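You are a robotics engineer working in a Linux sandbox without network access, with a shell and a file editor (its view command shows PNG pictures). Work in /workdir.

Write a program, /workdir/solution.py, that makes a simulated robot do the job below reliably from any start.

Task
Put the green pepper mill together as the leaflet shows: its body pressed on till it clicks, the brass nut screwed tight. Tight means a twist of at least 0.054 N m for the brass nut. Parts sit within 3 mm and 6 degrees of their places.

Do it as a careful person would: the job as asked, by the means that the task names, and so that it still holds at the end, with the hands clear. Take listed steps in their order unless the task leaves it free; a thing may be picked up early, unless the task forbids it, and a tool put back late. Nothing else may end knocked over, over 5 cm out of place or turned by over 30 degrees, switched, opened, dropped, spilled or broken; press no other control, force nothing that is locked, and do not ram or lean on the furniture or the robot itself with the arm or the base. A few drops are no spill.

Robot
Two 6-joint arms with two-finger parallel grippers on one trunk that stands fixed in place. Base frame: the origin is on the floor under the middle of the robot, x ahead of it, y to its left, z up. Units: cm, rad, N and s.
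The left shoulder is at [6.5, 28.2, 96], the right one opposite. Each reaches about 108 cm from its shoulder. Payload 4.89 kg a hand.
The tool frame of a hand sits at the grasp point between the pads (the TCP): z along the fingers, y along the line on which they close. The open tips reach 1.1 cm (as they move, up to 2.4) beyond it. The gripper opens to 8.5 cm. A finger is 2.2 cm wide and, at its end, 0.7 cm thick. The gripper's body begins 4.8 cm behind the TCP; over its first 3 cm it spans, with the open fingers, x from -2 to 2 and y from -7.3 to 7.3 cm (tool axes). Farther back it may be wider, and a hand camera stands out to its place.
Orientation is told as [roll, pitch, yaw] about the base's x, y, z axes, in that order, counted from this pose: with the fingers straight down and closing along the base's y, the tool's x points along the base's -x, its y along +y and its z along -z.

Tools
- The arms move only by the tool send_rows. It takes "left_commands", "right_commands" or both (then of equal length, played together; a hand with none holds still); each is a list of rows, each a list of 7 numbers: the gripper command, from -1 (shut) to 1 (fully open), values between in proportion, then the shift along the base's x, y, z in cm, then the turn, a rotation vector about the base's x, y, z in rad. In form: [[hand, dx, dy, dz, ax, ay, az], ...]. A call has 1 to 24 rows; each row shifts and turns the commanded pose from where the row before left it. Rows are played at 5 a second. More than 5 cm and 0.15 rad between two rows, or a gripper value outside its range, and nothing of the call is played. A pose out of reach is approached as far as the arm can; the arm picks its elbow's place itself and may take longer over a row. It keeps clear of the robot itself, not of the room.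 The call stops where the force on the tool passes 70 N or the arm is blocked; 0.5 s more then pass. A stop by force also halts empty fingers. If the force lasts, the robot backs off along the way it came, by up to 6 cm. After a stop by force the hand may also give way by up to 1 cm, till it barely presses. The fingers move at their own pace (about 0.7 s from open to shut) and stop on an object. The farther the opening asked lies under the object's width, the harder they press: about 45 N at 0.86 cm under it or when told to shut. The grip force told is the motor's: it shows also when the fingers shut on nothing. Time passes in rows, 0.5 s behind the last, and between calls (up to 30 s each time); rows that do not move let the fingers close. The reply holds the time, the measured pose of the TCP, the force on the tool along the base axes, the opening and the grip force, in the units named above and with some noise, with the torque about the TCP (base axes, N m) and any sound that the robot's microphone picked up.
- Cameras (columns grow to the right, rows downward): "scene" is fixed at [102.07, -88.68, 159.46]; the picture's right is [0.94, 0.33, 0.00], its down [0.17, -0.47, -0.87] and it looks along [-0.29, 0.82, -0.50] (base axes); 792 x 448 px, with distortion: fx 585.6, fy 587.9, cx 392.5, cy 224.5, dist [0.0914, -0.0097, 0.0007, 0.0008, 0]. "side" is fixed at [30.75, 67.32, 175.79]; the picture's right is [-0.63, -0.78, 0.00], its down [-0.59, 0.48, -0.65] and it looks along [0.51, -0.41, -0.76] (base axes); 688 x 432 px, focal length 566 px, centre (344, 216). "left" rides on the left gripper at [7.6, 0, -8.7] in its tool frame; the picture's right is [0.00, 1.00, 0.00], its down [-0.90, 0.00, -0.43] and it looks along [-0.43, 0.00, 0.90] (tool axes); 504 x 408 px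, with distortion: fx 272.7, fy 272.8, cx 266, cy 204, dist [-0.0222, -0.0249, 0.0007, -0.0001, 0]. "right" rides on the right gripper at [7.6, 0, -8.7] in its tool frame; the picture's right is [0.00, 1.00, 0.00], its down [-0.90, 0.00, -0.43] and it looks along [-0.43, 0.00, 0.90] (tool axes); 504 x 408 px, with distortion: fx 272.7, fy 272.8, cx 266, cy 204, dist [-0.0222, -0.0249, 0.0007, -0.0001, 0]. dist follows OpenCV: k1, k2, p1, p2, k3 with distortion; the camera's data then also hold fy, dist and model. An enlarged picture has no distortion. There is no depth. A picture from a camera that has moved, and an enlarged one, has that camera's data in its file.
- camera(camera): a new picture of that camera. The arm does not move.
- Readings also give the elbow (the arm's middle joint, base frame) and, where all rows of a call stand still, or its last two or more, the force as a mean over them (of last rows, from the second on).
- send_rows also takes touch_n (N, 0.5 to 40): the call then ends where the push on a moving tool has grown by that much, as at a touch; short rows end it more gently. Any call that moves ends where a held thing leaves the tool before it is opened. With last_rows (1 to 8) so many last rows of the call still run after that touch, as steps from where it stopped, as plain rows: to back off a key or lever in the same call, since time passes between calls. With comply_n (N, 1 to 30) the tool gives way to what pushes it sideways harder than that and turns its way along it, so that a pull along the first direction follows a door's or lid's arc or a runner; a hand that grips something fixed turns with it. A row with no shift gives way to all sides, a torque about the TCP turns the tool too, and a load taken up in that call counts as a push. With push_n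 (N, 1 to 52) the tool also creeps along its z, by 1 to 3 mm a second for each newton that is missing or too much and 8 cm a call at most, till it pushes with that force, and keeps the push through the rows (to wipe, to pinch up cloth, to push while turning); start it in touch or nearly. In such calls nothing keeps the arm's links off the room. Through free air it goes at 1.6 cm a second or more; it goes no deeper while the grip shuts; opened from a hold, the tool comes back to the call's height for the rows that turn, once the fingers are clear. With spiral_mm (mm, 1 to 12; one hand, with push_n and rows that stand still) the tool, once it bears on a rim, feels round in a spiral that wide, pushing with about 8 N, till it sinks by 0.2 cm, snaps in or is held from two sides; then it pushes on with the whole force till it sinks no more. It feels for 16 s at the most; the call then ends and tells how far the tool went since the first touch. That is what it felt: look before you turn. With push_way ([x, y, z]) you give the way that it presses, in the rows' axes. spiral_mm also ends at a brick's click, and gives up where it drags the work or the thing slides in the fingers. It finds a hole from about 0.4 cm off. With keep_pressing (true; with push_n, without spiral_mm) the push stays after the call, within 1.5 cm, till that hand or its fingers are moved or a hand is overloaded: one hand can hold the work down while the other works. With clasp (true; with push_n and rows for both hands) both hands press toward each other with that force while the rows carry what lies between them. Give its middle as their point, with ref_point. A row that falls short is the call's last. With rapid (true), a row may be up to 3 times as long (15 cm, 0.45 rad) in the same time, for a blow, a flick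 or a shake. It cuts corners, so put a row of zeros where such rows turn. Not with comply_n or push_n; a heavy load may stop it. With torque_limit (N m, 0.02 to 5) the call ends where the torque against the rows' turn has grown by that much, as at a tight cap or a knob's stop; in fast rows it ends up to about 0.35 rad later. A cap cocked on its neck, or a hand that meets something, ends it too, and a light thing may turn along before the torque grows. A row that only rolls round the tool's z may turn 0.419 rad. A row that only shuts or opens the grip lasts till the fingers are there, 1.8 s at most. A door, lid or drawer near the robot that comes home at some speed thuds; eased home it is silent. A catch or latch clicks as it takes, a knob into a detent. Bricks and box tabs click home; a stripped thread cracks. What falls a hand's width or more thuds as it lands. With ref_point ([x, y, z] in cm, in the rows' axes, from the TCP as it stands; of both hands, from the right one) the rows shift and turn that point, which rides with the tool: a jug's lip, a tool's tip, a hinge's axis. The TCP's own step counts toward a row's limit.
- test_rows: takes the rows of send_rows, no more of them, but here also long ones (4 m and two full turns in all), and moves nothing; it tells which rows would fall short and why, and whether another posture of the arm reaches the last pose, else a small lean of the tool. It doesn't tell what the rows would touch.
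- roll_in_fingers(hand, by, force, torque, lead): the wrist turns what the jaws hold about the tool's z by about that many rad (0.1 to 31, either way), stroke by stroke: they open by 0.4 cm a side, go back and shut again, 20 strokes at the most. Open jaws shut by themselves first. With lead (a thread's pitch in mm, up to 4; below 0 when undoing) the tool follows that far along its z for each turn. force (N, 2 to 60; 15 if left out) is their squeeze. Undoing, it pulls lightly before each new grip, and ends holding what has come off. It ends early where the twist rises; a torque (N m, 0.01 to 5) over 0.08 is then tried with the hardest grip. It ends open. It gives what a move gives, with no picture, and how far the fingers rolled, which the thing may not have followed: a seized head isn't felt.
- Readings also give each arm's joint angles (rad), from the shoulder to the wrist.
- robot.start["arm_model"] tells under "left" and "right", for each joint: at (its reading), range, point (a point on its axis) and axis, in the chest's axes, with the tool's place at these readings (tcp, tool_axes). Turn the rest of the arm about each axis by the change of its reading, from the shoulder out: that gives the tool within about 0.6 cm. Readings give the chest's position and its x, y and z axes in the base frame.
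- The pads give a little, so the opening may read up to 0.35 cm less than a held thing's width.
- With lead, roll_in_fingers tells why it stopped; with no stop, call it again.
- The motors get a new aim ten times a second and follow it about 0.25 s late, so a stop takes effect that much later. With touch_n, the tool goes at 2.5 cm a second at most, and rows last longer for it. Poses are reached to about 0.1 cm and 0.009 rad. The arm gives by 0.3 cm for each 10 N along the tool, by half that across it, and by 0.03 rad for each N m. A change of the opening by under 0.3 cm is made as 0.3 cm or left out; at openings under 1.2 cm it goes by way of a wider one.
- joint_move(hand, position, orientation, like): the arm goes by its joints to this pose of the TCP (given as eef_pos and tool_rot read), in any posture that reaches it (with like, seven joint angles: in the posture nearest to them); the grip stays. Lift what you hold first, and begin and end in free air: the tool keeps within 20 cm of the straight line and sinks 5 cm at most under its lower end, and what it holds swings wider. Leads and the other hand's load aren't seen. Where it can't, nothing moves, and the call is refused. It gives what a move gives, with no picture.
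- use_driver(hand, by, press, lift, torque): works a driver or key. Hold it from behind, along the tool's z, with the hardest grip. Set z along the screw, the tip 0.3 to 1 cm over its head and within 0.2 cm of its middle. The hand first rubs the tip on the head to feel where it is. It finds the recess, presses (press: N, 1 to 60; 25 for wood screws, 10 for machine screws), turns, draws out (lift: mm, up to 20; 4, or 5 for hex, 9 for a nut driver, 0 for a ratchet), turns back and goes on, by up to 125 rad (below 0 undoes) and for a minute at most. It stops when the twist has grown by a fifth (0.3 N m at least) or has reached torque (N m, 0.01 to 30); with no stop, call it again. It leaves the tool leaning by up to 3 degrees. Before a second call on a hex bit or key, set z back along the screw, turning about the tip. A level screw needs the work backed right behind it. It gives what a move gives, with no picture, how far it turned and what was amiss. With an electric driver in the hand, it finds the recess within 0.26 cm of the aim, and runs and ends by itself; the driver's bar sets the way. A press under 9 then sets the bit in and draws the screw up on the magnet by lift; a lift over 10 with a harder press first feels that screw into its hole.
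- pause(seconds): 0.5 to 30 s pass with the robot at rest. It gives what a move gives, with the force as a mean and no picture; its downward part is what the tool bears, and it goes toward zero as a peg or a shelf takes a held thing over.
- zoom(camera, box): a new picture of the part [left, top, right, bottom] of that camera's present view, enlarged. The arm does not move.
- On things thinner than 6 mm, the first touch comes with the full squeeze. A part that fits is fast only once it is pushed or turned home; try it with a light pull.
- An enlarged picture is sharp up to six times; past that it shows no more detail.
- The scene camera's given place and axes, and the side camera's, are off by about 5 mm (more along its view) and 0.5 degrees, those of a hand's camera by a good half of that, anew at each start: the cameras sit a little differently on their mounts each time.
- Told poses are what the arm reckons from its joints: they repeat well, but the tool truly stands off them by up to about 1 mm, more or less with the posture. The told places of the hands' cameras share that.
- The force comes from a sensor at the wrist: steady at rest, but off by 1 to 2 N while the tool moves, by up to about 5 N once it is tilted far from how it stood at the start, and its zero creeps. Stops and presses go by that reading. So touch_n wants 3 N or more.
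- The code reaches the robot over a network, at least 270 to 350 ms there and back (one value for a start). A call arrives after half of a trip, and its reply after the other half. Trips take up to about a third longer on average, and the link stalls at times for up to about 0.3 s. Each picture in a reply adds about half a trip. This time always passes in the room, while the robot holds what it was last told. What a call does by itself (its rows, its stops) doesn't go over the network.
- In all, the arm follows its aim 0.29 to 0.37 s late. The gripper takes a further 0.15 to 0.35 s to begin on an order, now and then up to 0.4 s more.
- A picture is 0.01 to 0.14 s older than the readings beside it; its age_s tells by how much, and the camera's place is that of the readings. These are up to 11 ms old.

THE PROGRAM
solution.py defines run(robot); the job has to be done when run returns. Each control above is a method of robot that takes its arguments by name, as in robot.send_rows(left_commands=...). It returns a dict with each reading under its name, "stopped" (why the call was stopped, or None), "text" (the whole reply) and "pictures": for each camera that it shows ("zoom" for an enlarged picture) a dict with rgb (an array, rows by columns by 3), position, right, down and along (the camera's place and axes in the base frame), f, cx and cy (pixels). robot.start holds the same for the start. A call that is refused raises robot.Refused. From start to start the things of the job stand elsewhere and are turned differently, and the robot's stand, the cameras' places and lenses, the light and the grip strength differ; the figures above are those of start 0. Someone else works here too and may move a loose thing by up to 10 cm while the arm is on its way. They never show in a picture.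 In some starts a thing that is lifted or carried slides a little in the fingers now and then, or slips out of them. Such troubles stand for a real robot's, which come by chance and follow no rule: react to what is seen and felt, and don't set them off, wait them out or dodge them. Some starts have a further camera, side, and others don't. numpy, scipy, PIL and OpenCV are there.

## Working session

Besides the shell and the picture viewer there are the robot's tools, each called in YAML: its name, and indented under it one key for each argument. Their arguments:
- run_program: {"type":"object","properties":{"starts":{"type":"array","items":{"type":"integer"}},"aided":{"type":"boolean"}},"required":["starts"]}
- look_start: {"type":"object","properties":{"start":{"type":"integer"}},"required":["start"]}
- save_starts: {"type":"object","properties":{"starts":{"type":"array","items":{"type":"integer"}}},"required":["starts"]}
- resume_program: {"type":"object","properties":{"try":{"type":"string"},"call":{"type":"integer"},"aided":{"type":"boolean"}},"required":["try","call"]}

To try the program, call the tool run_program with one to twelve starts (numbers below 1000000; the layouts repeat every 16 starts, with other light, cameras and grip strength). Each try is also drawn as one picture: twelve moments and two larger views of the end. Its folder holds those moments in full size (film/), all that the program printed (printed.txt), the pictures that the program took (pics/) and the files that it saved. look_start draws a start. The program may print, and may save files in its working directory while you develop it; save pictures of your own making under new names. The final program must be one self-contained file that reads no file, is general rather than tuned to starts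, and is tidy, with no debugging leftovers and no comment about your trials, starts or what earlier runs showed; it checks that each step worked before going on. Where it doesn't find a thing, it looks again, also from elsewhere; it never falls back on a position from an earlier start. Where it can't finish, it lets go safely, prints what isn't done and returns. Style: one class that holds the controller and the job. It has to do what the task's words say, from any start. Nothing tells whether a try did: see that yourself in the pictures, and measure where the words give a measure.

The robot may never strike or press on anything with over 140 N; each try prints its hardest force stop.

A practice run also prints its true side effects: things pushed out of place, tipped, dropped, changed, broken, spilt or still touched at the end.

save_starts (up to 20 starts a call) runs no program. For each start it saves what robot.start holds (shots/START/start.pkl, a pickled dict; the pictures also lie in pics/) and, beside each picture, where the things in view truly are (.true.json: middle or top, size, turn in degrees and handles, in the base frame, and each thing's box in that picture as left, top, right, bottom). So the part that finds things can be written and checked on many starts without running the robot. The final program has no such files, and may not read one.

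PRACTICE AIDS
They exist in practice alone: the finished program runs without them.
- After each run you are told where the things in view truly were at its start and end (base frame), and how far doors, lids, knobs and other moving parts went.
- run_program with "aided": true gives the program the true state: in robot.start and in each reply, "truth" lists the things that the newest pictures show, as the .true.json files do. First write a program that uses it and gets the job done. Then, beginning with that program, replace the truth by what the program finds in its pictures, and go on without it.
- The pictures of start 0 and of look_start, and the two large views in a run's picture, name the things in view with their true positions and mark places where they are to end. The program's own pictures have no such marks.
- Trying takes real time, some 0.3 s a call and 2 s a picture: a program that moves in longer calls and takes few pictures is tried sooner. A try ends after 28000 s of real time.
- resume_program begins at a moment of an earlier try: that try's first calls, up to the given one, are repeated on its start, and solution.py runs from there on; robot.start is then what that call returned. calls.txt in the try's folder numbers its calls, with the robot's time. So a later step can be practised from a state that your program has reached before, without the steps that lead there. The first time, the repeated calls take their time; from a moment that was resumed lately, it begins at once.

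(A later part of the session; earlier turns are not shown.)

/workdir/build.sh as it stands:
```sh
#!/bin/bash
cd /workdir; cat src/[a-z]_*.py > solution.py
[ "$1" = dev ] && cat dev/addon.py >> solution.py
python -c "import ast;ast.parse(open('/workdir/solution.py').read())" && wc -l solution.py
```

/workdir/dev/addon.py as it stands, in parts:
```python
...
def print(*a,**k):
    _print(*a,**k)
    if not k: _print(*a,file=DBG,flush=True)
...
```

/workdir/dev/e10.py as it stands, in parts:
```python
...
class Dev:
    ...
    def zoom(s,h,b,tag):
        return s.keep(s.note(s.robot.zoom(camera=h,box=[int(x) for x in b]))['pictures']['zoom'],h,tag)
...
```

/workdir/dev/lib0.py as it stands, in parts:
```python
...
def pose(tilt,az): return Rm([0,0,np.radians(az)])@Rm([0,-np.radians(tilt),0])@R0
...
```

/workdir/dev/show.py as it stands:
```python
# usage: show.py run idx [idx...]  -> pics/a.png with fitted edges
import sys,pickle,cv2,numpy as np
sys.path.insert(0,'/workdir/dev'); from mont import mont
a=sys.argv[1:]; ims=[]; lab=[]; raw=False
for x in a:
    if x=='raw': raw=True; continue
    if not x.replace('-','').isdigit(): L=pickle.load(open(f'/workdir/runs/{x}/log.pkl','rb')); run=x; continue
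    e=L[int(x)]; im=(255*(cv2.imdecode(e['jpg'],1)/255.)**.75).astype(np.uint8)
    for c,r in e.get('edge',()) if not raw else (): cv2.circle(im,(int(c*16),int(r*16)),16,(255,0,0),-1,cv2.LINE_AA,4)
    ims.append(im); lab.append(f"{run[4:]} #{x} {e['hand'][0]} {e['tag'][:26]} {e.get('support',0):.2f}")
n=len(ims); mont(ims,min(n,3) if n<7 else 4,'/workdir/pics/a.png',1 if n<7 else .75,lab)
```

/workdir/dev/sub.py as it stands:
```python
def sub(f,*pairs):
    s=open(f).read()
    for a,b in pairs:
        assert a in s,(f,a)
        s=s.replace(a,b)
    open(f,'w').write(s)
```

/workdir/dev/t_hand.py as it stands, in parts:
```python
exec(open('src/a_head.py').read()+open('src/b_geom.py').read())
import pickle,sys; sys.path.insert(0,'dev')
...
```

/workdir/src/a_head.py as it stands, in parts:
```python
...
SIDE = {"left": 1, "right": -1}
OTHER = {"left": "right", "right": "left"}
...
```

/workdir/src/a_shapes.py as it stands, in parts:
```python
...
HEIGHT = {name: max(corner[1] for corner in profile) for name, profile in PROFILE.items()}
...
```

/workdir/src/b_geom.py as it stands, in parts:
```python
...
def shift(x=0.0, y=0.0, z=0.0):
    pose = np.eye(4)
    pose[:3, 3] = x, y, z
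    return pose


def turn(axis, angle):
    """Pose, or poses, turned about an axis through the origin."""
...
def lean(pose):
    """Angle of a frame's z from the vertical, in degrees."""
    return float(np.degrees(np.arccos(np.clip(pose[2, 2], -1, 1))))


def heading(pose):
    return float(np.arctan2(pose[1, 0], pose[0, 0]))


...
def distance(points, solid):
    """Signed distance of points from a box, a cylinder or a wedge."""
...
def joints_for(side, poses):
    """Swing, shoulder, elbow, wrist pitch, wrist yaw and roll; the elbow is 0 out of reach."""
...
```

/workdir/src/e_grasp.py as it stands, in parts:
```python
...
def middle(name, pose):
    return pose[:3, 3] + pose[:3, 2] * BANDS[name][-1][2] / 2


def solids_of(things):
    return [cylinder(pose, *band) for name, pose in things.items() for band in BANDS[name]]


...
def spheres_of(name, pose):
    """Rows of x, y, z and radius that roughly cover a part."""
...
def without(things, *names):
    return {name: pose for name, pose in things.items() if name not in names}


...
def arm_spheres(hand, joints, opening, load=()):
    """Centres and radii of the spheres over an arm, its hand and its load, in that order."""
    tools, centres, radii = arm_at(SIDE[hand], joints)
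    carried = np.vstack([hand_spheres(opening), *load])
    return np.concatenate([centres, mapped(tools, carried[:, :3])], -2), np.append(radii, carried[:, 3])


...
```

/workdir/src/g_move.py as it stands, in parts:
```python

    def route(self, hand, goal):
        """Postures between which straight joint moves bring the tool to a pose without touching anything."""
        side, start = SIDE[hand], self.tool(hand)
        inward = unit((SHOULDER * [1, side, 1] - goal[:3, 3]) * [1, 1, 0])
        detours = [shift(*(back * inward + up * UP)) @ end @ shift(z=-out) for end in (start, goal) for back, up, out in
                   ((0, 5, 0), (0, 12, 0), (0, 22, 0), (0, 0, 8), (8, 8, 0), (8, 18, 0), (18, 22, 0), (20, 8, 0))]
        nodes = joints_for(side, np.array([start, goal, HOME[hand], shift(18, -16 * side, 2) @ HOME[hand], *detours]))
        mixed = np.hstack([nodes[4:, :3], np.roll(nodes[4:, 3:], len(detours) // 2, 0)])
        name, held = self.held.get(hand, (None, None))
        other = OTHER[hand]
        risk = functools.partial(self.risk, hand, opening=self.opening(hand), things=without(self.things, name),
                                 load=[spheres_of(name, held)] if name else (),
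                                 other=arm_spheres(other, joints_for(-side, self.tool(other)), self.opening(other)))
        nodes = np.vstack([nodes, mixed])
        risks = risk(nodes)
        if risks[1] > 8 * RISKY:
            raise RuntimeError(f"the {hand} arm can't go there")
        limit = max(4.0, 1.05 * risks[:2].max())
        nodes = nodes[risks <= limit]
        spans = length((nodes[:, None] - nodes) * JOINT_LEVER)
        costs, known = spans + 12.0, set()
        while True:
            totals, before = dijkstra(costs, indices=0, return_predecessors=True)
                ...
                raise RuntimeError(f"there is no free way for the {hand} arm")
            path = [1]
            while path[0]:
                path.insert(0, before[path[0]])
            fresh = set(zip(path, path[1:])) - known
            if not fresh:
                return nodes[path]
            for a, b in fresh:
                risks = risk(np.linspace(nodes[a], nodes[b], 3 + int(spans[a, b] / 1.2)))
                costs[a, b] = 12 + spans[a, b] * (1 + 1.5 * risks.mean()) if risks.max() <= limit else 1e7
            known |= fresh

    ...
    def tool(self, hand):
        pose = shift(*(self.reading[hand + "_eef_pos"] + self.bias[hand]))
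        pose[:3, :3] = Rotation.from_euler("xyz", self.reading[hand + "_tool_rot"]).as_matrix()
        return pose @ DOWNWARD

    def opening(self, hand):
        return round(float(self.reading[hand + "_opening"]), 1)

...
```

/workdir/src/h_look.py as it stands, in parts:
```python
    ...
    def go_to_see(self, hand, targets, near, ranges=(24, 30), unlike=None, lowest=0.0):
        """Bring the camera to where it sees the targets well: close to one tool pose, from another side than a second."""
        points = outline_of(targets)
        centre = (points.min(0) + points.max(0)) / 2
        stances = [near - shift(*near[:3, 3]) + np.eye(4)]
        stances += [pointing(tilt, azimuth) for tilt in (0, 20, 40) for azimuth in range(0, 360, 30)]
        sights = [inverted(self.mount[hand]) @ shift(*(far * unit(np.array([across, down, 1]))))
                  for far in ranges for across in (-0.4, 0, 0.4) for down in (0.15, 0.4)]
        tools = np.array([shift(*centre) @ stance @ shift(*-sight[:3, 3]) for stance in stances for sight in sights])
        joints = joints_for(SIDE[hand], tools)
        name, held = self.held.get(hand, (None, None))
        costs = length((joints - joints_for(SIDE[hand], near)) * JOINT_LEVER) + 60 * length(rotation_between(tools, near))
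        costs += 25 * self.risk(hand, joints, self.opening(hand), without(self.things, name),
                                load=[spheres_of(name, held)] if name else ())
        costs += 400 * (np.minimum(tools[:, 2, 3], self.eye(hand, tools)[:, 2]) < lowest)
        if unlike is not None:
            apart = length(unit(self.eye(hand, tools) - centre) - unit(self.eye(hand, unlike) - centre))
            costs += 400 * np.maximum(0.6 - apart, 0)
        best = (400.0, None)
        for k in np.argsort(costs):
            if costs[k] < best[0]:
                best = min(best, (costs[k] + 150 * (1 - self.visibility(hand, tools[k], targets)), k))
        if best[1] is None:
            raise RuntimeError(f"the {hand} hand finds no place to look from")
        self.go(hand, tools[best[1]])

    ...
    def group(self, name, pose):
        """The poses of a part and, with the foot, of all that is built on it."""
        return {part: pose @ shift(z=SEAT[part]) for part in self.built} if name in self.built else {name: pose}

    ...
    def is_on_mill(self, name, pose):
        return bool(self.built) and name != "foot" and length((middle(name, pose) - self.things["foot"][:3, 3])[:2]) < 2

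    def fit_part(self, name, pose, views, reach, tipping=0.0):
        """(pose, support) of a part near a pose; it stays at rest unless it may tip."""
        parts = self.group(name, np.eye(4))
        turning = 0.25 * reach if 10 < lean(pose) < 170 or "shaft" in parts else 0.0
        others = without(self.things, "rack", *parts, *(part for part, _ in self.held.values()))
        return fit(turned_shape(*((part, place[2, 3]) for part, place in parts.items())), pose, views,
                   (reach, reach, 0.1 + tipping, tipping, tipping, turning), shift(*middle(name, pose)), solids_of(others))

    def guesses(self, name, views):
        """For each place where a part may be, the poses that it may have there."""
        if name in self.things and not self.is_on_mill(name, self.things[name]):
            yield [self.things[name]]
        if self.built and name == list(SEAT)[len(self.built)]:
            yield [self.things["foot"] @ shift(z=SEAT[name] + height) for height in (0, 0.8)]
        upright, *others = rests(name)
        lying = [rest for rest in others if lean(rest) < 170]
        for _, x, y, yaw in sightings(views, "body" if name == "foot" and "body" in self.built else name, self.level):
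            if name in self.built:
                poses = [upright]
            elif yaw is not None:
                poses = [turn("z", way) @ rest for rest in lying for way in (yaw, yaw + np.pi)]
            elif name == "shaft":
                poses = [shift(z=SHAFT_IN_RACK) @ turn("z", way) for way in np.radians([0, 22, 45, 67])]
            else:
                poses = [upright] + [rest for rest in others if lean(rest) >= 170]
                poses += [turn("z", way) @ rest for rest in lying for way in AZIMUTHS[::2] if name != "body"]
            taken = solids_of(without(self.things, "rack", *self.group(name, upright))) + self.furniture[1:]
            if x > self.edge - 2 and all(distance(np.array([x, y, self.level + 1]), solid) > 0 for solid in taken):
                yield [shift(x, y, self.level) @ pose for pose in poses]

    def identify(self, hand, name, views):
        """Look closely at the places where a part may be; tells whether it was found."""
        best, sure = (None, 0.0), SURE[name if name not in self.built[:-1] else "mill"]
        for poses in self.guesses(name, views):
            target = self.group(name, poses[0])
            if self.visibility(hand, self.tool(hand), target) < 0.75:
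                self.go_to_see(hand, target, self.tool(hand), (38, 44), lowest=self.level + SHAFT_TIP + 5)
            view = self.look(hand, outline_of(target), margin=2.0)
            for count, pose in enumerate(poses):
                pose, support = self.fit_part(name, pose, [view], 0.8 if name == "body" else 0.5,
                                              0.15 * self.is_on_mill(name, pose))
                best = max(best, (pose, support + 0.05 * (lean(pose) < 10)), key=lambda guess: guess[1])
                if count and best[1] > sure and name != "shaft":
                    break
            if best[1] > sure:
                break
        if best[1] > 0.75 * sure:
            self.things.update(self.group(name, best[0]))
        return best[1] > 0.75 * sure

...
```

```bash
cd /workdir && python - <<'E'
import sys,re; sys.path.insert(0,'dev')
from sub import sub
sub('src/b_geom.py',('def heading(pose):','def is_lying(pose):\n    return 10 < lean(pose) < 170\n\n\ndef heading(pose):'))
sub('src/h_look.py',('''        turning = 0.25 * reach if 10 < lean(pose) < 170 or "shaft" in parts else 0.0
''','''        turning = 0.2 * reach if is_lying(pose) or "shaft" in parts else 0.0
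        lengthwise = reach * (1 + HEIGHT[name] / 6 * is_lying(pose))
        pivot = shift(*middle(name, pose)) @ turn("z", np.arctan2(pose[1, 2], pose[0, 2]))
'''),('(reach, reach, 0.1 + tipping, tipping, tipping, turning), shift(*middle(name, pose)), solids_of','(lengthwise, reach, 0.1 + tipping, tipping, tipping, turning), pivot, solids_of'),
('lying = [rest for rest in others if lean(rest) < 170]','lying = [rest for rest in others if is_lying(rest)]'),
('if lean(rest) >= 170]','if not is_lying(rest)]'),
('''            taken = solids_of(without(self.things, "rack", *self.group(name, upright))) + self.furniture[1:]
            if x > self.edge - 2 and all(distance(np.array([x, y, self.level + 1]), solid) > 0 for solid in taken):
                yield [shift(x, y, self.level) @ pose for pose in poses]
''','''            if self.is_vacant(name, shift(x, y, self.level) @ poses[0]):
                yield [shift(x, y, self.level) @ pose for pose in poses]

    def is_vacant(self, name, pose):
        """Whether a part can be at this pose: on the counter, and not inside another thing."""
        taken = solids_of(without(self.things, "rack", *self.group(name, pose))) + self.furniture[1:]
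        point = middle(name, pose)
        return self.is_on_mill(name, pose) or point[0] > self.edge - 1 and all(distance(point, solid) > 0 for solid in taken)
'''),
('target) < 0.75:','target) < 0.9:'),
('''0.8 if name == "body" else 0.5,
                                              0.15 * self.is_on_mill(name, pose))
                best = max(best, (pose, support + 0.05 * (lean(pose) < 10)), key=lambda guess: guess[1])
''','''0.6, 0.15 * self.is_on_mill(name, pose))
                if self.is_vacant(name, pose):
                    best = max(best, (pose, support + 0.05 * (lean(pose) < 10)), key=lambda guess: guess[1])
'''),
('''        name, held = self.held.get(hand, (None, None))
        costs = length''','''        costs = length'''),
('''        costs += 25 * self.risk(hand, joints, self.opening(hand), without(self.things, name),
                                load=[spheres_of(name, held)] if name else ())
''','''        costs += 25 * self.travel_risk(hand, joints)
'''),
('for across in (-0.4, 0, 0.4) for down in (0.15, 0.4)]','for across in (-0.4, 0, 0.4) for down in (-0.15, 0.15, 0.4)]'))
sub('src/g_move.py',('''    def route(self''','''    def travel_risk(self, hand, joints):
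        """The risk of postures for an arm as it is now, with its load, and with the other arm where it is."""
        other, (name, held) = OTHER[hand], self.held.get(hand, (None, None))
        return self.risk(hand, joints, self.opening(hand), without(self.things, name), load=[spheres_of(name, held)] if name else (),
                         other=arm_spheres(other, joints_for(SIDE[other], self.tool(other)), self.opening(other)))

    def route(self'''),
('''        name, held = self.held.get(hand, (None, None))
        other = OTHER[hand]
        risk = functools.partial(self.risk, hand, opening=self.opening(hand), things=without(self.things, name),
                                 load=[spheres_of(name, held)] if name else (),
                                 other=arm_spheres(other, joints_for(-side, self.tool(other)), self.opening(other)))
''',''),('risks = risk(nodes)','risks = self.travel_risk(hand, nodes)'),('risks = risk(np.lin','risks = self.travel_risk(hand, np.lin'))
E
./build.sh dev
```

```text
1588 solution.py
```

run_program:
  starts: [0,1,2,3,4,5]
  aided: true

```text
start 0: the program ran to its end; ended at 405 s after 245 calls; force stops 0; side effects: gm shaft on the floor; picture: runs/022_start0/film.png
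truly, at the start (base frame, cm): mill foot middle [82.5, 7.3, 91.3], turned -104.0 degrees; mill shaft middle [90.5, -10.0, 99.7], turned -90.0 degrees; grinding ring middle [87.2, 19.5, 90.9], turned -161.0 degrees; mill spring middle [81.2, -18.9, 91.2], turned -92.0 degrees; shaft guide middle [71.6, 19.5, 91.3], turned 53.0 degrees; green mill top middle [72.6, 3.8, 92.2], turned 130.0 degrees; green mill body middle [78.8, -9.2, 92.7], turned 110.0 degrees; brass nut middle [83.5, 0.8, 90.8], turned 7.0 degrees; dish cloth middle [81.7, -33.2, 90.1], its own corners [[69.6, -20.8, 90.3], [69.1, -44.4, 90.1], [93.0, -45.1, 90.1], [93.5, -21.4, 90.1]], 100% lying open; shaft rack middle [90.5, -10.0, 90.9], turned -90.0 degrees; leaflet middle [82.2, 46.9, 103.3], turned -89.0 degrees
truly, at the end (base frame, cm): mill foot middle [73.8, 12.2, 91.3], turned 90.0 degrees; mill shaft middle [43.7, -4.9, 0.7], turned -155.0 degrees; grinding ring middle [87.2, 19.5, 90.9], turned -161.0 degrees; mill spring middle [81.2, -18.9, 91.2], turned -92.0 degrees; shaft guide middle [71.6, 19.5, 91.3], turned 53.0 degrees; green mill top middle [72.6, 3.8, 92.2], turned 130.0 degrees; green mill body middle [78.8, -9.2, 92.7], turned 110.0 degrees; brass nut middle [83.5, 0.8, 90.8], turned 7.0 degrees
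truly, parts that move: salt mill head turns from 0 (shut) to 360 (open) degrees: 0 at the start, 0 to 0 on the way, 0 at the end; salt mill nut turns from 0 (shut) to 180 (open) degrees: 0 at the start, 0 to 0 on the way, 0 at the end; kitchen scale tare button slides from 0 (shut) to 2 (open) mm: -0 at the start, -0 to -0 on the way, -0 at the end; kettle switch turns from 0 (shut) to 14 (open) degrees: 0 at the start, 0 to 0 on the way, 0 at the end
Trouble: the shaft stays 0.9 cm above its seat.
Trouble: the shaft isn't where it was.
Trouble: the shaft can't be seen.
Trouble: the shaft can't be seen.
Trouble: the shaft can't be seen.
Not done: put on the shaft, put on the ring, put on the spring, put on the body, press the body home, put on the guide, put on the top, put on the nut, tighten the nut.

start 1: the program ran to its end; ended at 590 s after 358 calls; force stops 0; side effects: gm spring is still touched; picture: runs/022_start1/film.png
truly, at the start (base frame, cm): mill foot middle [71.3, 0.0, 91.3], turned -156.0 degrees; mill shaft middle [75.5, -10.0, 99.7], turned -90.0 degrees; grinding ring middle [73.6, -17.8, 90.9], turned -76.0 degrees; mill spring middle [64.6, -3.7, 91.2], turned -131.0 degrees; shaft guide middle [61.8, -9.8, 91.3], turned 154.0 degrees; green mill top middle [72.0, 11.0, 92.2], turned -32.0 degrees; green mill body middle [56.5, 17.5, 92.7], turned -53.0 degrees; brass nut middle [60.1, -16.7, 90.8], turned -128.0 degrees; dish cloth middle [66.7, -33.2, 90.1], its own corners [[54.6, -20.8, 90.3], [54.1, -44.5, 90.1], [78.0, -45.1, 90.1], [78.5, -21.4, 90.1]], 100% lying open; shaft rack middle [75.5, -10.0, 90.9], turned -90.0 degrees; leaflet middle [65.2, 46.9, 103.3], turned -88.0 degrees
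truly, at the end (base frame, cm): mill foot middle [71.5, 0.1, 91.3], turned -156.0 degrees; mill shaft middle [71.5, 0.0, 99.6], turned -71.0 degrees; grinding ring middle [71.5, 0.1, 92.5], turned -135.0 degrees; mill spring middle [71.5, -0.1, 111.0], turned 155.0 degrees; shaft guide middle [61.8, -9.8, 91.3], turned 154.0 degrees; green mill top middle [72.0, 11.0, 92.2], turned -32.0 degrees; green mill body middle [56.5, 17.5, 92.7], turned -53.0 degrees; brass nut middle [60.1, -16.7, 90.8], turned -128.0 degrees; shaft rack middle [75.5, -10.0, 90.9], turned -90.0 degrees; frying pan middle [96.0, 11.0, 94.3], turned -102.0 degrees; dish cloth middle [66.7, -33.2, 90.1], its own corners [[54.6, -20.8, 90.3], [54.1, -44.5, 90.1], [78.0, -45.1, 90.1], [78.5, -21.4, 90.1]], 100% lying open; leaflet middle [65.2, 46.9, 103.3], turned -88.0 degrees; oven glove middle [90.1, -33.9, 91.4], turned -85.0 degrees
truly, parts that move: salt mill nut turns from 0 (shut) to 180 (open) degrees: 0 at the start, 0 to 0 on the way, 0 at the end; salt mill head turns from 0 (shut) to 360 (open) degrees: 0 at the start, 0 to 0 on the way, 0 at the end; kitchen scale tare button slides from 0 (shut) to 2 (open) mm: -0 at the start, -0 to -0 on the way, -0 at the end; kettle switch turns from 0 (shut) to 14 (open) degrees: 0 at the start, 0 to 0 on the way, 0 at the end
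Trouble: the spring stays 0.4 cm above its seat.
Trouble: the spring stays 0.4 cm above its seat.
Trouble: the spring isn't where it was.
Trouble: the spring stays 1.2 cm above its seat.
Trouble: the spring can't be set down there.
Not done: put on the spring, put on the body, press the body home, put on the guide, put on the top, put on the nut, tighten the nut.
Trouble: the spring can't be set down there.
Trouble: the spring can't be set down there.
Trouble: the spring can't be set down there.
Trouble: the spring can't be set down there.
Trouble: the spring can't be set down there.
CRASH

start 2: the program ran to its end; ended at 391 s after 238 calls; force stops 0; side effects: gm shaft on the floor; picture: runs/022_start2/film.png
truly, at the start (base frame, cm): mill foot middle [81.8, 5.8, 91.3], turned -6.0 degrees; mill shaft middle [85.5, -5.0, 99.7], turned -90.0 degrees; grinding ring middle [65.0, 17.0, 90.9], turned 167.0 degrees; mill spring middle [75.0, -0.5, 91.2], turned 56.0 degrees; shaft guide middle [68.1, -4.2, 91.3], turned -24.0 degrees; green mill top middle [74.2, 15.2, 92.2], turned -161.0 degrees; green mill body middle [67.1, 5.8, 92.7], turned 168.0 degrees; brass nut middle [84.5, 23.0, 90.8], turned -151.0 degrees; dish cloth middle [76.7, -28.2, 90.1], its own corners [[64.6, -15.8, 90.3], [64.1, -39.4, 90.1], [88.0, -40.1, 90.1], [88.5, -16.4, 90.1]], 100% lying open; leaflet middle [75.3, 50.7, 103.3], turned -87.0 degrees; shaft rack middle [85.5, -5.0, 90.9], turned -90.0 degrees
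truly, at the end (base frame, cm): mill foot middle [67.8, -10.7, 91.3], turned 127.0 degrees; mill shaft middle [56.1, -4.2, 0.7], turned 165.0 degrees; grinding ring middle [65.0, 17.0, 90.9], turned 167.0 degrees; mill spring middle [75.0, -0.5, 91.2], turned 56.0 degrees; shaft guide middle [64.8, -1.4, 91.3], turned -101.0 degrees; green mill top middle [74.2, 15.2, 92.2], turned -161.0 degrees; green mill body middle [67.1, 5.8, 92.7], turned 168.0 degrees; brass nut middle [84.5, 23.0, 90.8], turned -151.0 degrees
truly, parts that move: salt mill head turns from 0 (shut) to 360 (open) degrees: 0 at the start, 0 to 0 on the way, 0 at the end; salt mill nut turns from 0 (shut) to 180 (open) degrees: 0 at the start, 0 to 0 on the way, 0 at the end; kettle switch turns from 0 (shut) to 14 (open) degrees: 0 at the start, 0 to 0 on the way, 0 at the end; kitchen scale tare button slides from 0 (shut) to 2 (open) mm: -0 at the start, -0 to -0 on the way, -0 at the end
Trouble: the shaft stays 1.1 cm above its seat.
Trouble: the shaft isn't where it was.
Trouble: the shaft can't be seen.
Trouble: the shaft can't be seen.
Trouble: the shaft can't be seen.
Not done: put on the shaft, put on the ring, put on the spring, put on the body, press the body home, put on the guide, put on the top, put on the nut, tighten the nut.

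start 3: the program ran to its end; ended at 406 s after 257 calls; force stops 0; side effects: gm spring is still touched; picture: runs/022_start3/film.png
truly, at the start (base frame, cm): mill foot middle [78.2, -2.4, 91.3], turned 174.0 degrees; mill shaft middle [71.8, -11.9, 99.7], turned -98.0 degrees; grinding ring middle [70.0, -22.2, 90.9], turned 29.0 degrees; mill spring middle [71.8, -5.4, 91.2], turned 11.0 degrees; shaft guide middle [79.5, -10.3, 91.3], turned 3.0 degrees; green mill top middle [69.2, 11.5, 92.2], turned 39.0 degrees; green mill body middle [79.9, 10.8, 92.7], turned -49.0 degrees; brass nut middle [67.6, 3.0, 90.8], turned 62.0 degrees; shaft rack middle [71.8, -11.9, 90.9], turned -98.0 degrees; dish cloth middle [76.7, -38.2, 90.1], its own corners [[64.6, -25.8, 90.3], [64.1, -49.4, 90.1], [88.0, -50.1, 90.1], [88.5, -26.4, 90.1]], 100% lying open
truly, at the end (base frame, cm): mill foot middle [80.8, -18.7, 91.3], turned 68.0 degrees; mill shaft middle [79.6, -18.9, 99.7], turned -76.0 degrees; grinding ring middle [80.7, -18.7, 92.5], turned -3.0 degrees; mill spring middle [81.1, -18.6, 111.6], turned -69.0 degrees; shaft guide middle [79.5, -10.3, 91.3], turned 3.0 degrees; green mill top middle [69.2, 11.5, 92.2], turned 39.0 degrees; green mill body middle [79.9, 10.8, 92.7], turned -49.0 degrees; brass nut middle [67.6, 3.0, 90.8], turned 62.0 degrees; shaft rack middle [71.8, -11.9, 90.9], turned -98.0 degrees; dish cloth middle [76.7, -38.2, 90.1], its own corners [[64.6, -25.8, 90.3], [64.1, -49.4, 90.1], [88.0, -50.1, 90.1], [88.5, -26.4, 90.1]], 100% lying open; oven glove middle [100.1, -38.9, 91.4], turned -85.0 degrees
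truly, parts that move: salt mill nut turns from 0 (shut) to 180 (open) degrees: 0 at the start, 0 to 0 on the way, 0 at the end; salt mill head turns from 0 (shut) to 360 (open) degrees: 0 at the start, 0 to 0 on the way, 0 at the end; kettle switch turns from 0 (shut) to 14 (open) degrees: 0 at the start, 0 to 0 on the way, 0 at the end; kitchen scale tare button slides from 0 (shut) to 2 (open) mm: -0 at the start, -0 to -0 on the way, -0 at the end
Trouble: the spring isn't where it was.
Trouble: the spring isn't where it was.
Trouble: the spring stays 1.3 cm above its seat.
Trouble: the spring can't be set down there.
Trouble: the spring can't be set down there.
Not done: put on the spring, put on the body, press the body home, put on the guide, put on the top, put on the nut, tighten the nut.
Trouble: the spring can't be set down there.
Trouble: the spring can't be set down there.
Trouble: the spring can't be set down there.
Trouble: the spring can't be set down there.
Trouble: the spring can't be set down there.
CRASH

start 4: the program ran to its end; ended at 488 s after 308 calls; force stops 0; side effects: gm shaft on the floor; picture: runs/022_start4/film.png
truly, at the start (base frame, cm): mill foot middle [82.7, 0.9, 91.3], turned 141.0 degrees; mill shaft middle [82.0, -15.8, 99.7], turned -126.0 degrees; grinding ring middle [80.2, -7.2, 90.9], turned 165.0 degrees; mill spring middle [83.5, 8.2, 91.2], turned -85.0 degrees; shaft guide middle [70.9, 17.3, 91.3], turned 174.0 degrees; green mill top middle [72.0, -12.0, 92.2], turned -112.0 degrees; green mill body middle [84.6, 15.1, 92.7], turned -169.0 degrees; brass nut middle [73.1, 4.2, 90.8], turned -156.0 degrees; shaft rack middle [82.0, -15.8, 90.9], turned -126.0 degrees; dish cloth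 middle [81.7, -33.2, 90.1], its own corners [[69.6, -20.8, 90.3], [69.1, -44.4, 90.1], [93.0, -45.1, 90.1], [93.5, -21.4, 90.1]], 100% lying open; leaflet middle [83.0, 44.0, 103.3], turned -90.0 degrees
truly, at the end (base frame, cm): mill foot middle [73.8, -2.8, 91.3], turned 176.0 degrees; mill shaft middle [12.8, 74.0, 0.7], turned -133.0 degrees; grinding ring middle [80.2, -7.2, 90.9], turned 165.0 degrees; mill spring middle [83.5, 8.2, 91.2], turned -85.0 degrees; shaft guide middle [70.9, 17.3, 91.3], turned 174.0 degrees; green mill top middle [72.0, -12.0, 92.2], turned -112.0 degrees; green mill body middle [84.6, 15.1, 92.7], turned -169.0 degrees; brass nut middle [73.1, 4.2, 90.8], turned -156.0 degrees
truly, parts that move: salt mill head turns from 0 (shut) to 360 (open) degrees: 0 at the start, 0 to 0 on the way, 0 at the end; salt mill nut turns from 0 (shut) to 180 (open) degrees: 0 at the start, 0 to 0 on the way, 0 at the end
Trouble: the foot slipped out of the fingers.
Trouble: the foot slipped out of the fingers.
Trouble: the shaft stays 1.1 cm above its seat.
Trouble: the shaft isn't where it was.
Trouble: the shaft can't be seen.
Trouble: the shaft can't be seen.
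Trouble: the shaft can't be seen.
Not done: put on the shaft, put on the ring, put on the spring, put on the body, press the body home, put on the guide, put on the top, put on the nut, tighten the nut.

start 5: the program ran to its end; ended at 417 s after 243 calls; force stops 0; side effects: none; picture: runs/022_start5/film.png
truly, at the start (base frame, cm): mill foot middle [71.5, -4.8, 91.3], turned 35.0 degrees; mill shaft middle [72.2, -25.5, 99.7], turned -103.0 degrees; grinding ring middle [73.2, -16.5, 90.9], turned -54.0 degrees; mill spring middle [62.6, -2.3, 91.2], turned 59.0 degrees; shaft guide middle [62.4, -18.2, 91.3], turned 137.0 degrees; green mill top middle [57.0, -3.1, 92.2], turned -80.0 degrees; green mill body middle [71.9, 6.0, 95.6], turned -101.0 degrees; brass nut middle [61.8, -25.2, 90.8], turned 106.0 degrees; leaflet middle [66.2, 32.8, 103.3], turned -89.0 degrees; salt mill nut middle [93.0, 29.0, 108.4], turned to 0.0 degrees (shut 0.0, open 180.0); salt mill head middle [93.0, 29.0, 105.2], turned to 0.0 degrees (shut 0.0, open 360.0); shaft rack middle [72.2, -25.5, 90.9], turned -103.0 degrees
truly, at the end (base frame, cm): mill foot middle [71.5, -4.8, 91.3], turned 35.0 degrees; mill shaft middle [71.5, -4.8, 99.6], turned -60.0 degrees; grinding ring middle [71.6, -4.8, 92.5], turned -84.0 degrees; mill spring middle [62.6, -2.3, 91.2], turned 59.0 degrees; shaft guide middle [62.4, -18.2, 91.3], turned 137.0 degrees; green mill top middle [57.0, -3.1, 92.2], turned -80.0 degrees; green mill body middle [71.9, 6.0, 95.6], turned -101.0 degrees; brass nut middle [61.8, -25.2, 90.8], turned 106.0 degrees; leaflet middle [66.2, 32.8, 103.3], turned -89.0 degrees
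truly, parts that move: salt mill nut turns from 0 (shut) to 180 (open) degrees: 0 at the start, 0 to 0 on the way, 0 at the end; salt mill head turns from 0 (shut) to 360 (open) degrees: 0 at the start, 0 to 0 on the way, 0 at the end; kitchen scale tare button slides from 0 (shut) to 2 (open) mm: -0 at the start, -0 to -0 on the way, -0 at the end; kettle switch turns from 0 (shut) to 14 (open) degrees: 0 at the start, 0 to 0 on the way, 0 at the end
Trouble: the body can't be seen.
Trouble: no hand can get at the spring.
Trouble: no hand can get at the spring.
Trouble: no hand can get at the spring.
Trouble: no hand can get at the spring.
Trouble: no hand can get at the spring.
Not done: put on the spring, put on the body, press the body home, put on the guide, put on the top, put on the nut, tighten the nut.
```

```bash
cd /workdir && cat > dev/d.sh <<'E'
#!/bin/bash
# d.sh RUN from_pattern n
grep -v "identify .* True" /workdir/runs/$1/dbg.txt | sed -n "/$2/,\$p" | head -${3:-30} | sed 's/  */ /g; s/\[ /[/g; s/ \]/]/g' | cut -c1-130
E
chmod +x dev/d.sh; for s in 0 2; do dev/d.sh 022_start$s "== add shaft" 32 | awk '!/hold/ || ++n<=6 || /SLID/'; echo; done
```

```text
[59|103] == add shaft
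[59|103] pick shaft right tilt 40 world 40 [89.6 -9.94 98.7]
 track shaft #28 [0.56 0.56] err[-0.21 -0.08 0.1] lean 0/0
 track shaft #29 [0.55 0.5] err[-0.22 -0.06 0.1] lean 0/0
 track shaft #30 [0.51 0.54] err[-0.24 -0.07 0.09] lean 0/0
 hold #31 [0.51 0.52] [0.01 -0.01 0.01] 0.1 err[-0.27 -0.06 0.11] lean 0/0
 opening 0.6 43.4
 hold #32 [0.71 0.71] [-0. -0. -0.] 0.1 err[-0.25 -0.1 0.06] lean 0/0
 track foot #33 [0.76 0.76] err[-0.14 -0.03 0.02] lean 0/0
 track foot #34 [0.78 0.85] err[-0.14 -0.04 0.02] lean 0/0
 hold #35 [0.66 0.67] [0. 0. -0.] 0.0 err[-0.3 -0.09 0.08] lean 0/0
 hold #36 [0.74 0.74] [-0. -0. -0.] 0.0 err[-0.27 -0.19 0.09] lean 0/0
 [85|147] lowered, short 0.92 [-1.1, 0.5, 0.4] [73.66 12.16 90.58]
 hold #37 [0.75 0.76] [0. -0. -0.] 0.0 err[-0.31 -0.12 0.12] lean 0/0
 [89|153] lowered, short 1.01 [-1.3, 0.6, 0.3] [73.66 12.16 90.58]
 hold #38 [0.75 0.75] [-0. 0. -0.] 0.0 err[-0.21 -0.11 0.09] lean 0/0
 [93|158] lowered, short 0.98 [-0.6, 0.7, 0.6] [73.75 12.21 90.58]
 [97|164] lowered, short 0.82 [-0.1, 0.7, 0.1] [73.57 12.11 90.58]
 [101|169] lowered, short 0.90 [-0.9, 0.1, 0.2] [73.61 12.25 90.58]
 [105|174] lowered, short 0.86 [-1.1, 0.9, 0.3] [73.71 12.08 90.58]
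Trouble: the shaft stays 0.9 cm above its seat.
 [116|192] lowered, short 0.07 [0.7, 1.4, 1.8] [72. -16.5 90.]
 track shaft #45 [0.2 0.21] err[3.7 0.5 0.7] lean 0/23
Trouble: the shaft isn't where it was.
 heard : thud, thud, thud
[138|231] identify shaft False #51+3 [0.15 0.13 0.07] err[28.3 -11.6 98.3] lean 0/93

[58|98] == add shaft
[58|98] pick shaft right tilt 40 world 40 [84.63 -4.97 98.7]
 track shaft #28 [0.63 0.63] err[-0.28 0.02 0.11] lean 0/0
 track shaft #29 [0.52 0.45] err[-0.26 0.03 0.06] lean 0/0
 track shaft #30 [0.51 0.49] err[-0.23 0.05 -0.01] lean 0/0
 hold #31 [0.44 0.47] [0.02 0.01 0.01] 0.1 err[-0.22 0.08 -0.] lean 0/0
 opening 0.59 38.4
 hold #32 [0.71 0.72] [0. 0. -0.] 0.0 err[-0.2 0.07 -0.05] lean 0/0
 track foot #33 [0.82 0.82] err[-0.18 0.02 0.01] lean 0/0
 track foot #34 [0.78 0.81] err[-0.18 0.06 -0.01] lean 0/0
 hold #35 [0.33 0.74] SLID [-0.04 0. 0.28] 2.8 err[-0.01 0.12 0.01] lean 3/0
 hold #36 [0.73 0.75] [-0. -0. -0.] 0.0 err[-0.07 0.11 0.08] lean 0/3
 [86|147] lowered, short 1.07 [-0.9, 0.4, 2.2] [67.62 -10.64 90.55]
 hold #37 [0.72 0.74] [0. -0. 0.] 0.0 err[-0.05 0.12 0.01] lean 0/3
 [90|153] lowered, short 1.00 [-1.6, 0.2, 1.6] [67.62 -10.64 90.55]
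 hold #38 [0.73 0.76] [0. -0. 0.] 0.0 err[-0. 0.14 0.02] lean 0/3
 [94|158] lowered, short 1.08 [-1.3, 0.6, 2.4] [67.72 -10.62 90.55]
 [98|164] lowered, short 0.91 [-1.7, 0.4, 1.6] [67.53 -10.67 90.55]
 [102|169] lowered, short 1.09 [-0.9, 0.2, 1.7] [67.6 -10.55 90.55]
 [106|175] lowered, short 1.10 [-0.6, 0.3, 2.3] [67.65 -10.74 90.55]
Trouble: the shaft stays 1.1 cm above its seat.
 [116|189] lowered, short 0.12 [-1.2, 0.7, 2.8] [75.25 -6.75 89.94]
 track shaft #45 [0.16 0.16] err[3.75 1.45 0.74] lean 0/25
Trouble: the shaft isn't where it was.
 heard : thud
[136|223] identify shaft False #51+3 [0.15 0.12 0.1] err[19.15 -2.55 98.24] lean 0/93
```

```bash
cd /workdir && for s in 1 3; do dev/d.sh 022_start$s "seated ring" 60 | awk '!/hold/ || ++n<=4 || /SLID/' | head -36; echo; done; dev/d.sh 022_start4 "== place_foot" 16
```

```text
 [99|176] seated ring True #39 [0.94] err[-0.19 -0.06 0.16] lean 0/0
[99|176] == add spring
[99|176] pick spring right tilt 42 world 42 [63.94 -4.42 93.37]
 track spring #40 [0.74 0.68] err[-0.12 0.16 -0.13] lean 0/0
 track spring #41 [0.73 0.73] err[-0.12 -0.17 0.03] lean 0/0
 track spring #42 [0.67 0.62] err[-0.13 -0.17 0.03] lean 0/0
 hold #43 [0.64 0.83] SLID [-0.1 0. -0.51] 0.9 err[-0.3 -0.31 0.45] lean 1/0
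 opening 1.48 31.8
 hold #44 [0.89 0.91] [0. 0. 0.] 0.0 err[-0.32 -0.35 0.44] lean 1/0
 track foot #45 [0.52 0.52] err[-0.15 -0.2 0.14] lean 0/0
 track foot #46 [0.51 0.51] err[-0.15 -0.19 0.13] lean 0/0
 hold #47 [0.88 0.91] [-0. -0. -0.] 0.0 err[-0.32 -0.21 0.45] lean 0/1
 hold #48 [0.92 0.82] [0.01 -0. 0.] 0.0 err[-0.34 -0.22 0.48] lean 0/1
 [126|226] lowered, short 0.31 [0.1, 2.1, 0.8] [71.15 -0.19 93.33]
 [130|231] lowered, short 0.33 [-0.1, 2.2, 0.6] [71.15 -0.19 93.33]
 [134|237] lowered, short 0.43 [-0.1, 1.4, 0.2] [71.25 -0.22 93.33]
 [138|243] lowered, short 0.35 [0.9, 1.7, 0.7] [71.06 -0.17 93.33]
 [142|248] lowered, short 0.38 [-0.2, 1.5, 0.2] [71.18 -0.09 93.33]
 [146|254] lowered, short 0.37 [0.6, 1.2, 0.8] [71.13 -0.29 93.33]
Trouble: the spring stays 0.4 cm above its seat.
 [157|272] lowered, short 0.42 [0.8, 3.0, -0.4] [61. 0. 90.08]
 track spring #57 [0.64 0.63] err[0.28 -0.17 0.14] lean 0/0
[179|306] pick spring right tilt 42 world 42 [60.43 -0.15 93.34]
 track spring #69 [0.81 0.79] err[0.19 0.24 -0.17] lean 0/0
 track spring #70 [0.77 0.75] err[-0.08 -0.16 0.04] lean 0/0
 track spring #71 [0.73 0.68] err[-0.09 -0.16 0.05] lean 0/0
 hold #72 [0.68 0.84] SLID [-0.21 -0. -0.3] 0.9 err[-0.16 -0.2 0.43] lean 1/0
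 opening 1.48 32.0
 track foot #74 [0.54 0.55] err[-0.15 -0.16 0.12] lean 0/0
 track foot #75 [0.52 0.51] err[-0.11 -0.16 0.09] lean 0/0
 [204|355] lowered, short 0.34 [0.6, 1.4, 1.0] [71.19 -0.16 93.29]
 [208|360] lowered, short 0.35 [-0.4, 1.7, 0.4] [71.19 -0.16 93.29]
 [212|366] lowered, short 0.36 [0.3, 2.2, 0.4] [71.28 -0.21 93.29]
 [216|371] lowered, short 0.38 [-0.2, 1.6, 0.6] [71.11 -0.11 93.29]
 [220|377] lowered, short 0.40 [0.3, 1.7, 0.6] [71.24 -0.08 93.29]
 [224|383] lowered, short 0.37 [0.1, 2.6, 0.8] [71.14 -0.25 93.29]

 [135|223] seated ring True #51 [0.93] err[0.29 -0.01 0.18] lean 0/0
[135|223] == add spring
[135|223] pick spring right tilt 42 world 42 [71.86 -6.19 93.38]
 track spring #52 [0.63 0.67] err[0.22 0.14 0.12] lean 0/0
 track spring #53 [0.57 0.48] err[0.21 -0.02 0.05] lean 0/0
 track spring #54 [0.49 0.37] err[0.21 -0.02 0.05] lean 0/0
Trouble: the spring isn't where it was.
[164|266] pick spring right tilt 42 world 42 [72.26 -6.24 93.27]
 track spring #66 [0.62 0.67] err[0.22 0.23 -0.02] lean 0/0
 track spring #67 [0.55 0.49] err[0.22 0.03 -0.01] lean 0/0
 track spring #68 [0.5 0.36] err[0.22 0.03 -0.01] lean 0/0
Trouble: the spring isn't where it was.
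[192|310] pick spring right tilt 42 world 42 [72.01 -6.19 93.2]
 track spring #80 [0.67 0.67] err[0.2 0.12 -0.1] lean 0/0
 track spring #81 [0.53 0.45] err[0.21 0.13 -0.11] lean 0/0
 track spring #82 [0.45 0.42] err[0.21 0.15 -0.14] lean 0/0
 hold #83 [0.07 0.45] SLID [0.63 0.01 -0.75] 10.4 err[0.25 -0.79 -0.] lean 10/0
 opening 1.44 43.4
 hold #84 [0.27 0.72] SLID [-0.51 -0.04 -0.36] 8.9 err[0.3 -0.7 0.57] lean 19/0
 track foot #85 [0.51 0.51] err[0.07 0.01 0.27] lean 0/0
 track foot #86 [0.51 0.53] err[0.23 -0.03 0.17] lean 0/0
 hold #87 [0.53 0.] [-0. 0.01 -0.] 0.1 err[-0.56 -0.18 0.39] lean 0/19
 hold #88 [0.4 0.51] SLID [-0.44 -0.03 -0.05] 8.1 err[-0.36 -0.22 0.84] lean 8/19
 [219|364] lowered, short 0.86 [1.5, -0.1, 4.9] [81.13 -18.73 93.37]
 hold #89 [0.44 0.52] SLID [-0.24 -0.01 0.27] 1.5 err[-0.09 -0.17 0.88] lean 2/27
 [223|369] lowered, short 1.15 [3.2, 0.0, 4.2] [81.13 -18.73 93.37]
 [227|374] lowered, short 1.16 [3.1, 0.7, 4.3] [81.15 -18.83 93.37]
 [231|379] lowered, short 1.25 [3.2, 0.4, 4.4] [81.11 -18.63 93.37]
 [238|386] lowered, short 1.15 [3.6, 0.2, 4.7] [81.23 -18.71 93.37]
 [242|391] lowered, short 1.31 [3.6, 0.4, 4.9] [81.03 -18.75 93.37]
Trouble: the spring stays 1.3 cm above its seat.
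Trouble: the spring can't be set down there.
Trouble: the spring can't be set down there.
Not done: put on the spring, put on the body, press the body home, put on the guide, put on the top, put on the nut, tighten the n
[247|397] == clear_hands
 hold #97 [0.73 0.8] SLID [-0.19 0.03 -0.13] 15.2 err[-0.24 -0.16 1.1] lean 15/29

[33|48] == place_foot
[33|48] pick foot left tilt 20 world 20 [82.61 1.19 94.42]
 track foot #20 [0.74 0.74] err[-0.07 0.07 0.14] lean 0/0
 track foot #21 [0.78 0.83] err[-0.06 0.07 0.12] lean 0/0
 track foot #22 [0.79 0.83] err[-0.05 0.07 0.11] lean 0/0
 hold #23 [0.82 0.83] [-0.02 0.01 -0.] 0.0 err[-0.06 0.11 0.16] lean 0/0
 stopped send_rows stopped in row 3 (left hand): the held thing left the tool; the commanded pose is now the measured one
Trouble: the foot slipped out of the fingers.
[68|107] pick foot left tilt 20 world 20 [82.68 1.04 94.43]
 track foot #37 [0.74 0.74] err[-0.02 0.05 0.16] lean 0/0
 track foot #38 [0.78 0.83] err[-0.03 0.05 0.17] lean 0/0
 track foot #39 [0.78 0.84] err[-0.02 0.05 0.15] lean 0/0
 hold #40 [0.83 0.83] [-0. 0.01 0.] 0.0 err[-0.01 0.04 0.15] lean 0/0
 stopped send_rows stopped in row 3 (left hand): the held thing left the tool; the commanded pose is now the measured one
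Trouble: the foot slipped out of the fingers.
[104|172] pick foot left tilt 0 world 0 [81.71 0.7 94.13]
```

```bash
cd /workdir && python dev/show.py 022_start1 41 42 43 47 022_start3 52 54 83 84 022_start4 22 23 022_start0 34 36; dev/d.sh 022_start4 "pick foot left tilt 0" 12; grep -h "pick foot" runs/02[12]_start*/dbg.txt | cut -c1-60
```

```text
[104|172] pick foot left tilt 0 world 0 [81.71 0.7 94.13]
 track foot #54 [0.74 0.74] err[-0.08 0.02 0.19] lean 0/0
 track foot #55 [0.69 0.8] err[-0.04 0.02 0.1] lean 0/0
 track foot #56 [0.72 0.82] err[-0.05 0.03 0.13] lean 0/0
 hold #57 [0.78 0.8] [-0.01 0.01 -0.01] 0.1 err[-0.04 0.03 0.15] lean 0/0
 opening 4.47 32.1
 hold #58 [0.88 0.88] [-0. 0. 0.] 0.0 err[-0.05 0.03 0.11] lean 0/0
 hold #59 [0.89 0.89] [-0. -0. -0.] 0.0 err[-0.09 0.04 0.12] lean 0/0
 hold #60 [0.89 0.89] [0. -0. -0.] 0.0 err[-0.07 0.09 0.08] lean 0/0
 [125|211] lowered, short -0.03 [0.5, 0.3, -1.9] [73.75 -2.75 90.17]
 track foot #61 [0.8 0.8] err[-0.05 0.03 0.14] lean 0/0
[128|215] == add shaft
[32|43] pick foot left tilt 0 world 0 [82.5   7.33 94.  ]
[34|56] pick foot left tilt 0 world 0 [81.73  5.84 94.08]
[33|49] pick foot right tilt 0 world 0 [78.24 -2.41 94.29]
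[34|52] pick foot right tilt 20 world 20 [76.24  5.46 94.29]
[34|52] pick foot left tilt 0 world 0 [82.48  7.37 93.98]
[34|52] pick foot left tilt 0 world 0 [81.77  5.81 93.99]
[33|48] pick foot right tilt 0 world 0 [78.18 -2.4  94.24]
[33|48] pick foot left tilt 20 world 20 [82.61  1.19 94.42]
[68|107] pick foot left tilt 20 world 20 [82.68  1.04 94.43]
[104|172] pick foot left tilt 0 world 0 [81.71  0.7  94.13]
```

View /workdir/pics/a.png

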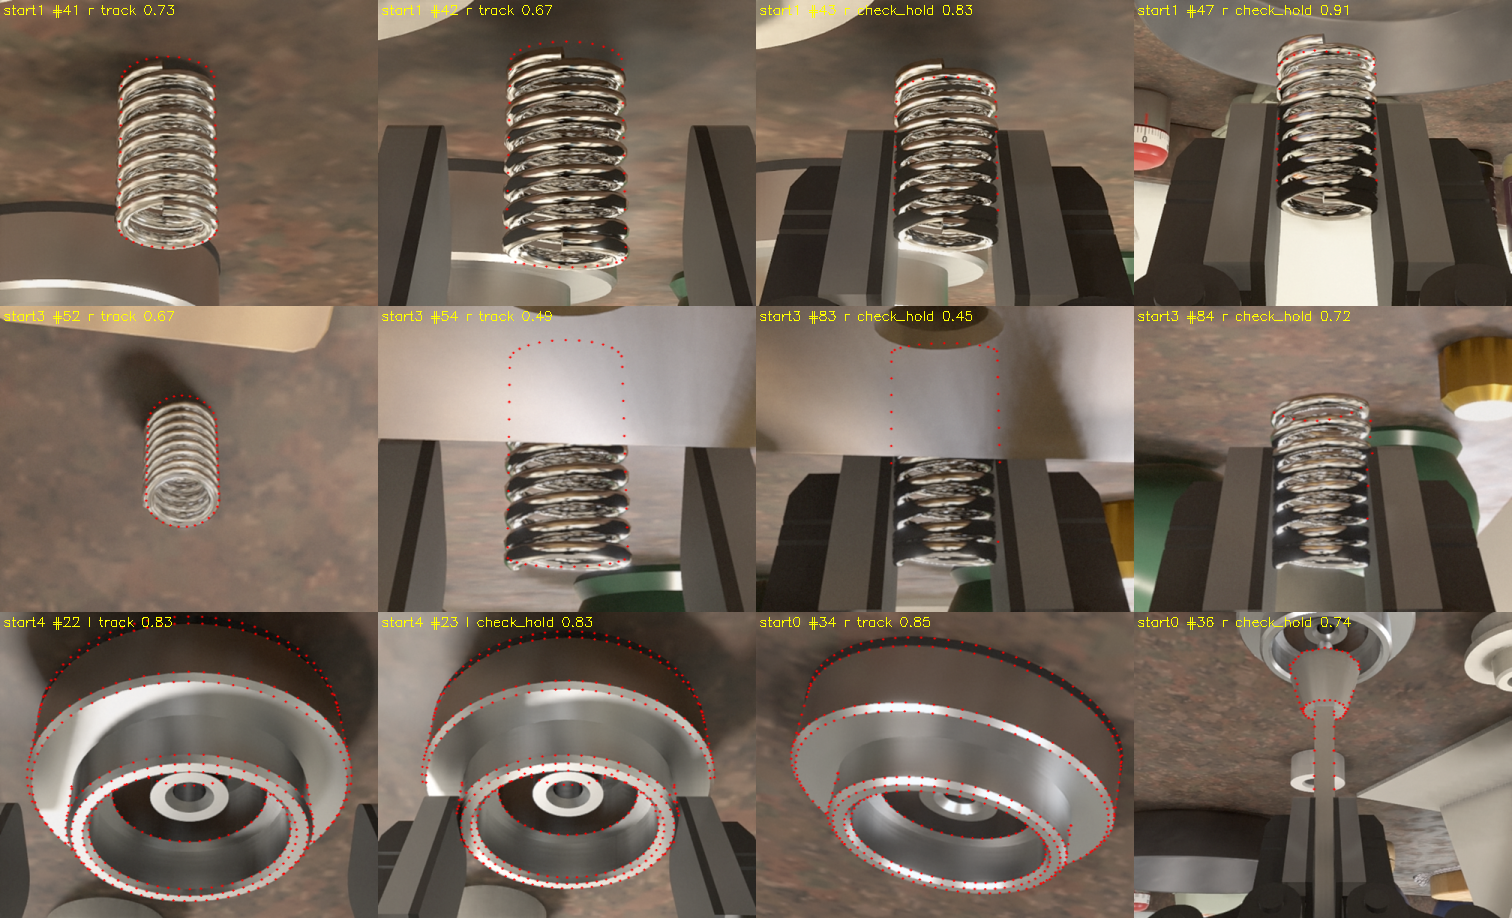

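```bash
cd /workdir && cp solution.py dev/sol_022.py && sed -n '84,88p' runs/022_start0/calls.txt | cut -c1-150; cat > solution.py <<'E'
import numpy as np
def show(r,tag):
    print(tag,r['t'],r['right_eef_pos'],r['right_tool_rot'],r['right_wrist_force'],r.get('stopped'))
def run(robot):
    show(robot.start,'start')
    r=robot.send_rows(right_commands=[[-1,0,0,0,0,0,0]]*4,push_n=8,spiral_mm=4,push_way=[0,0,-1]); show(r,'spiral')
    print(r['text'][-330:])
    r=robot.zoom(camera='right',box=[150,0,380,186]); tr=r['truth']; tr=tr['things'] if isinstance(tr,dict) else tr
    print([(t['name'],t['centre'],t['tilt']) for t in tr if t['name'] in('mill shaft','mill foot')])
E
```

```text
84 145.2 s send_rows
85 147.4 s send_rows
86 148.7 s send_rows
87 149.0 s zoom
88 150.5 s send_rows
```

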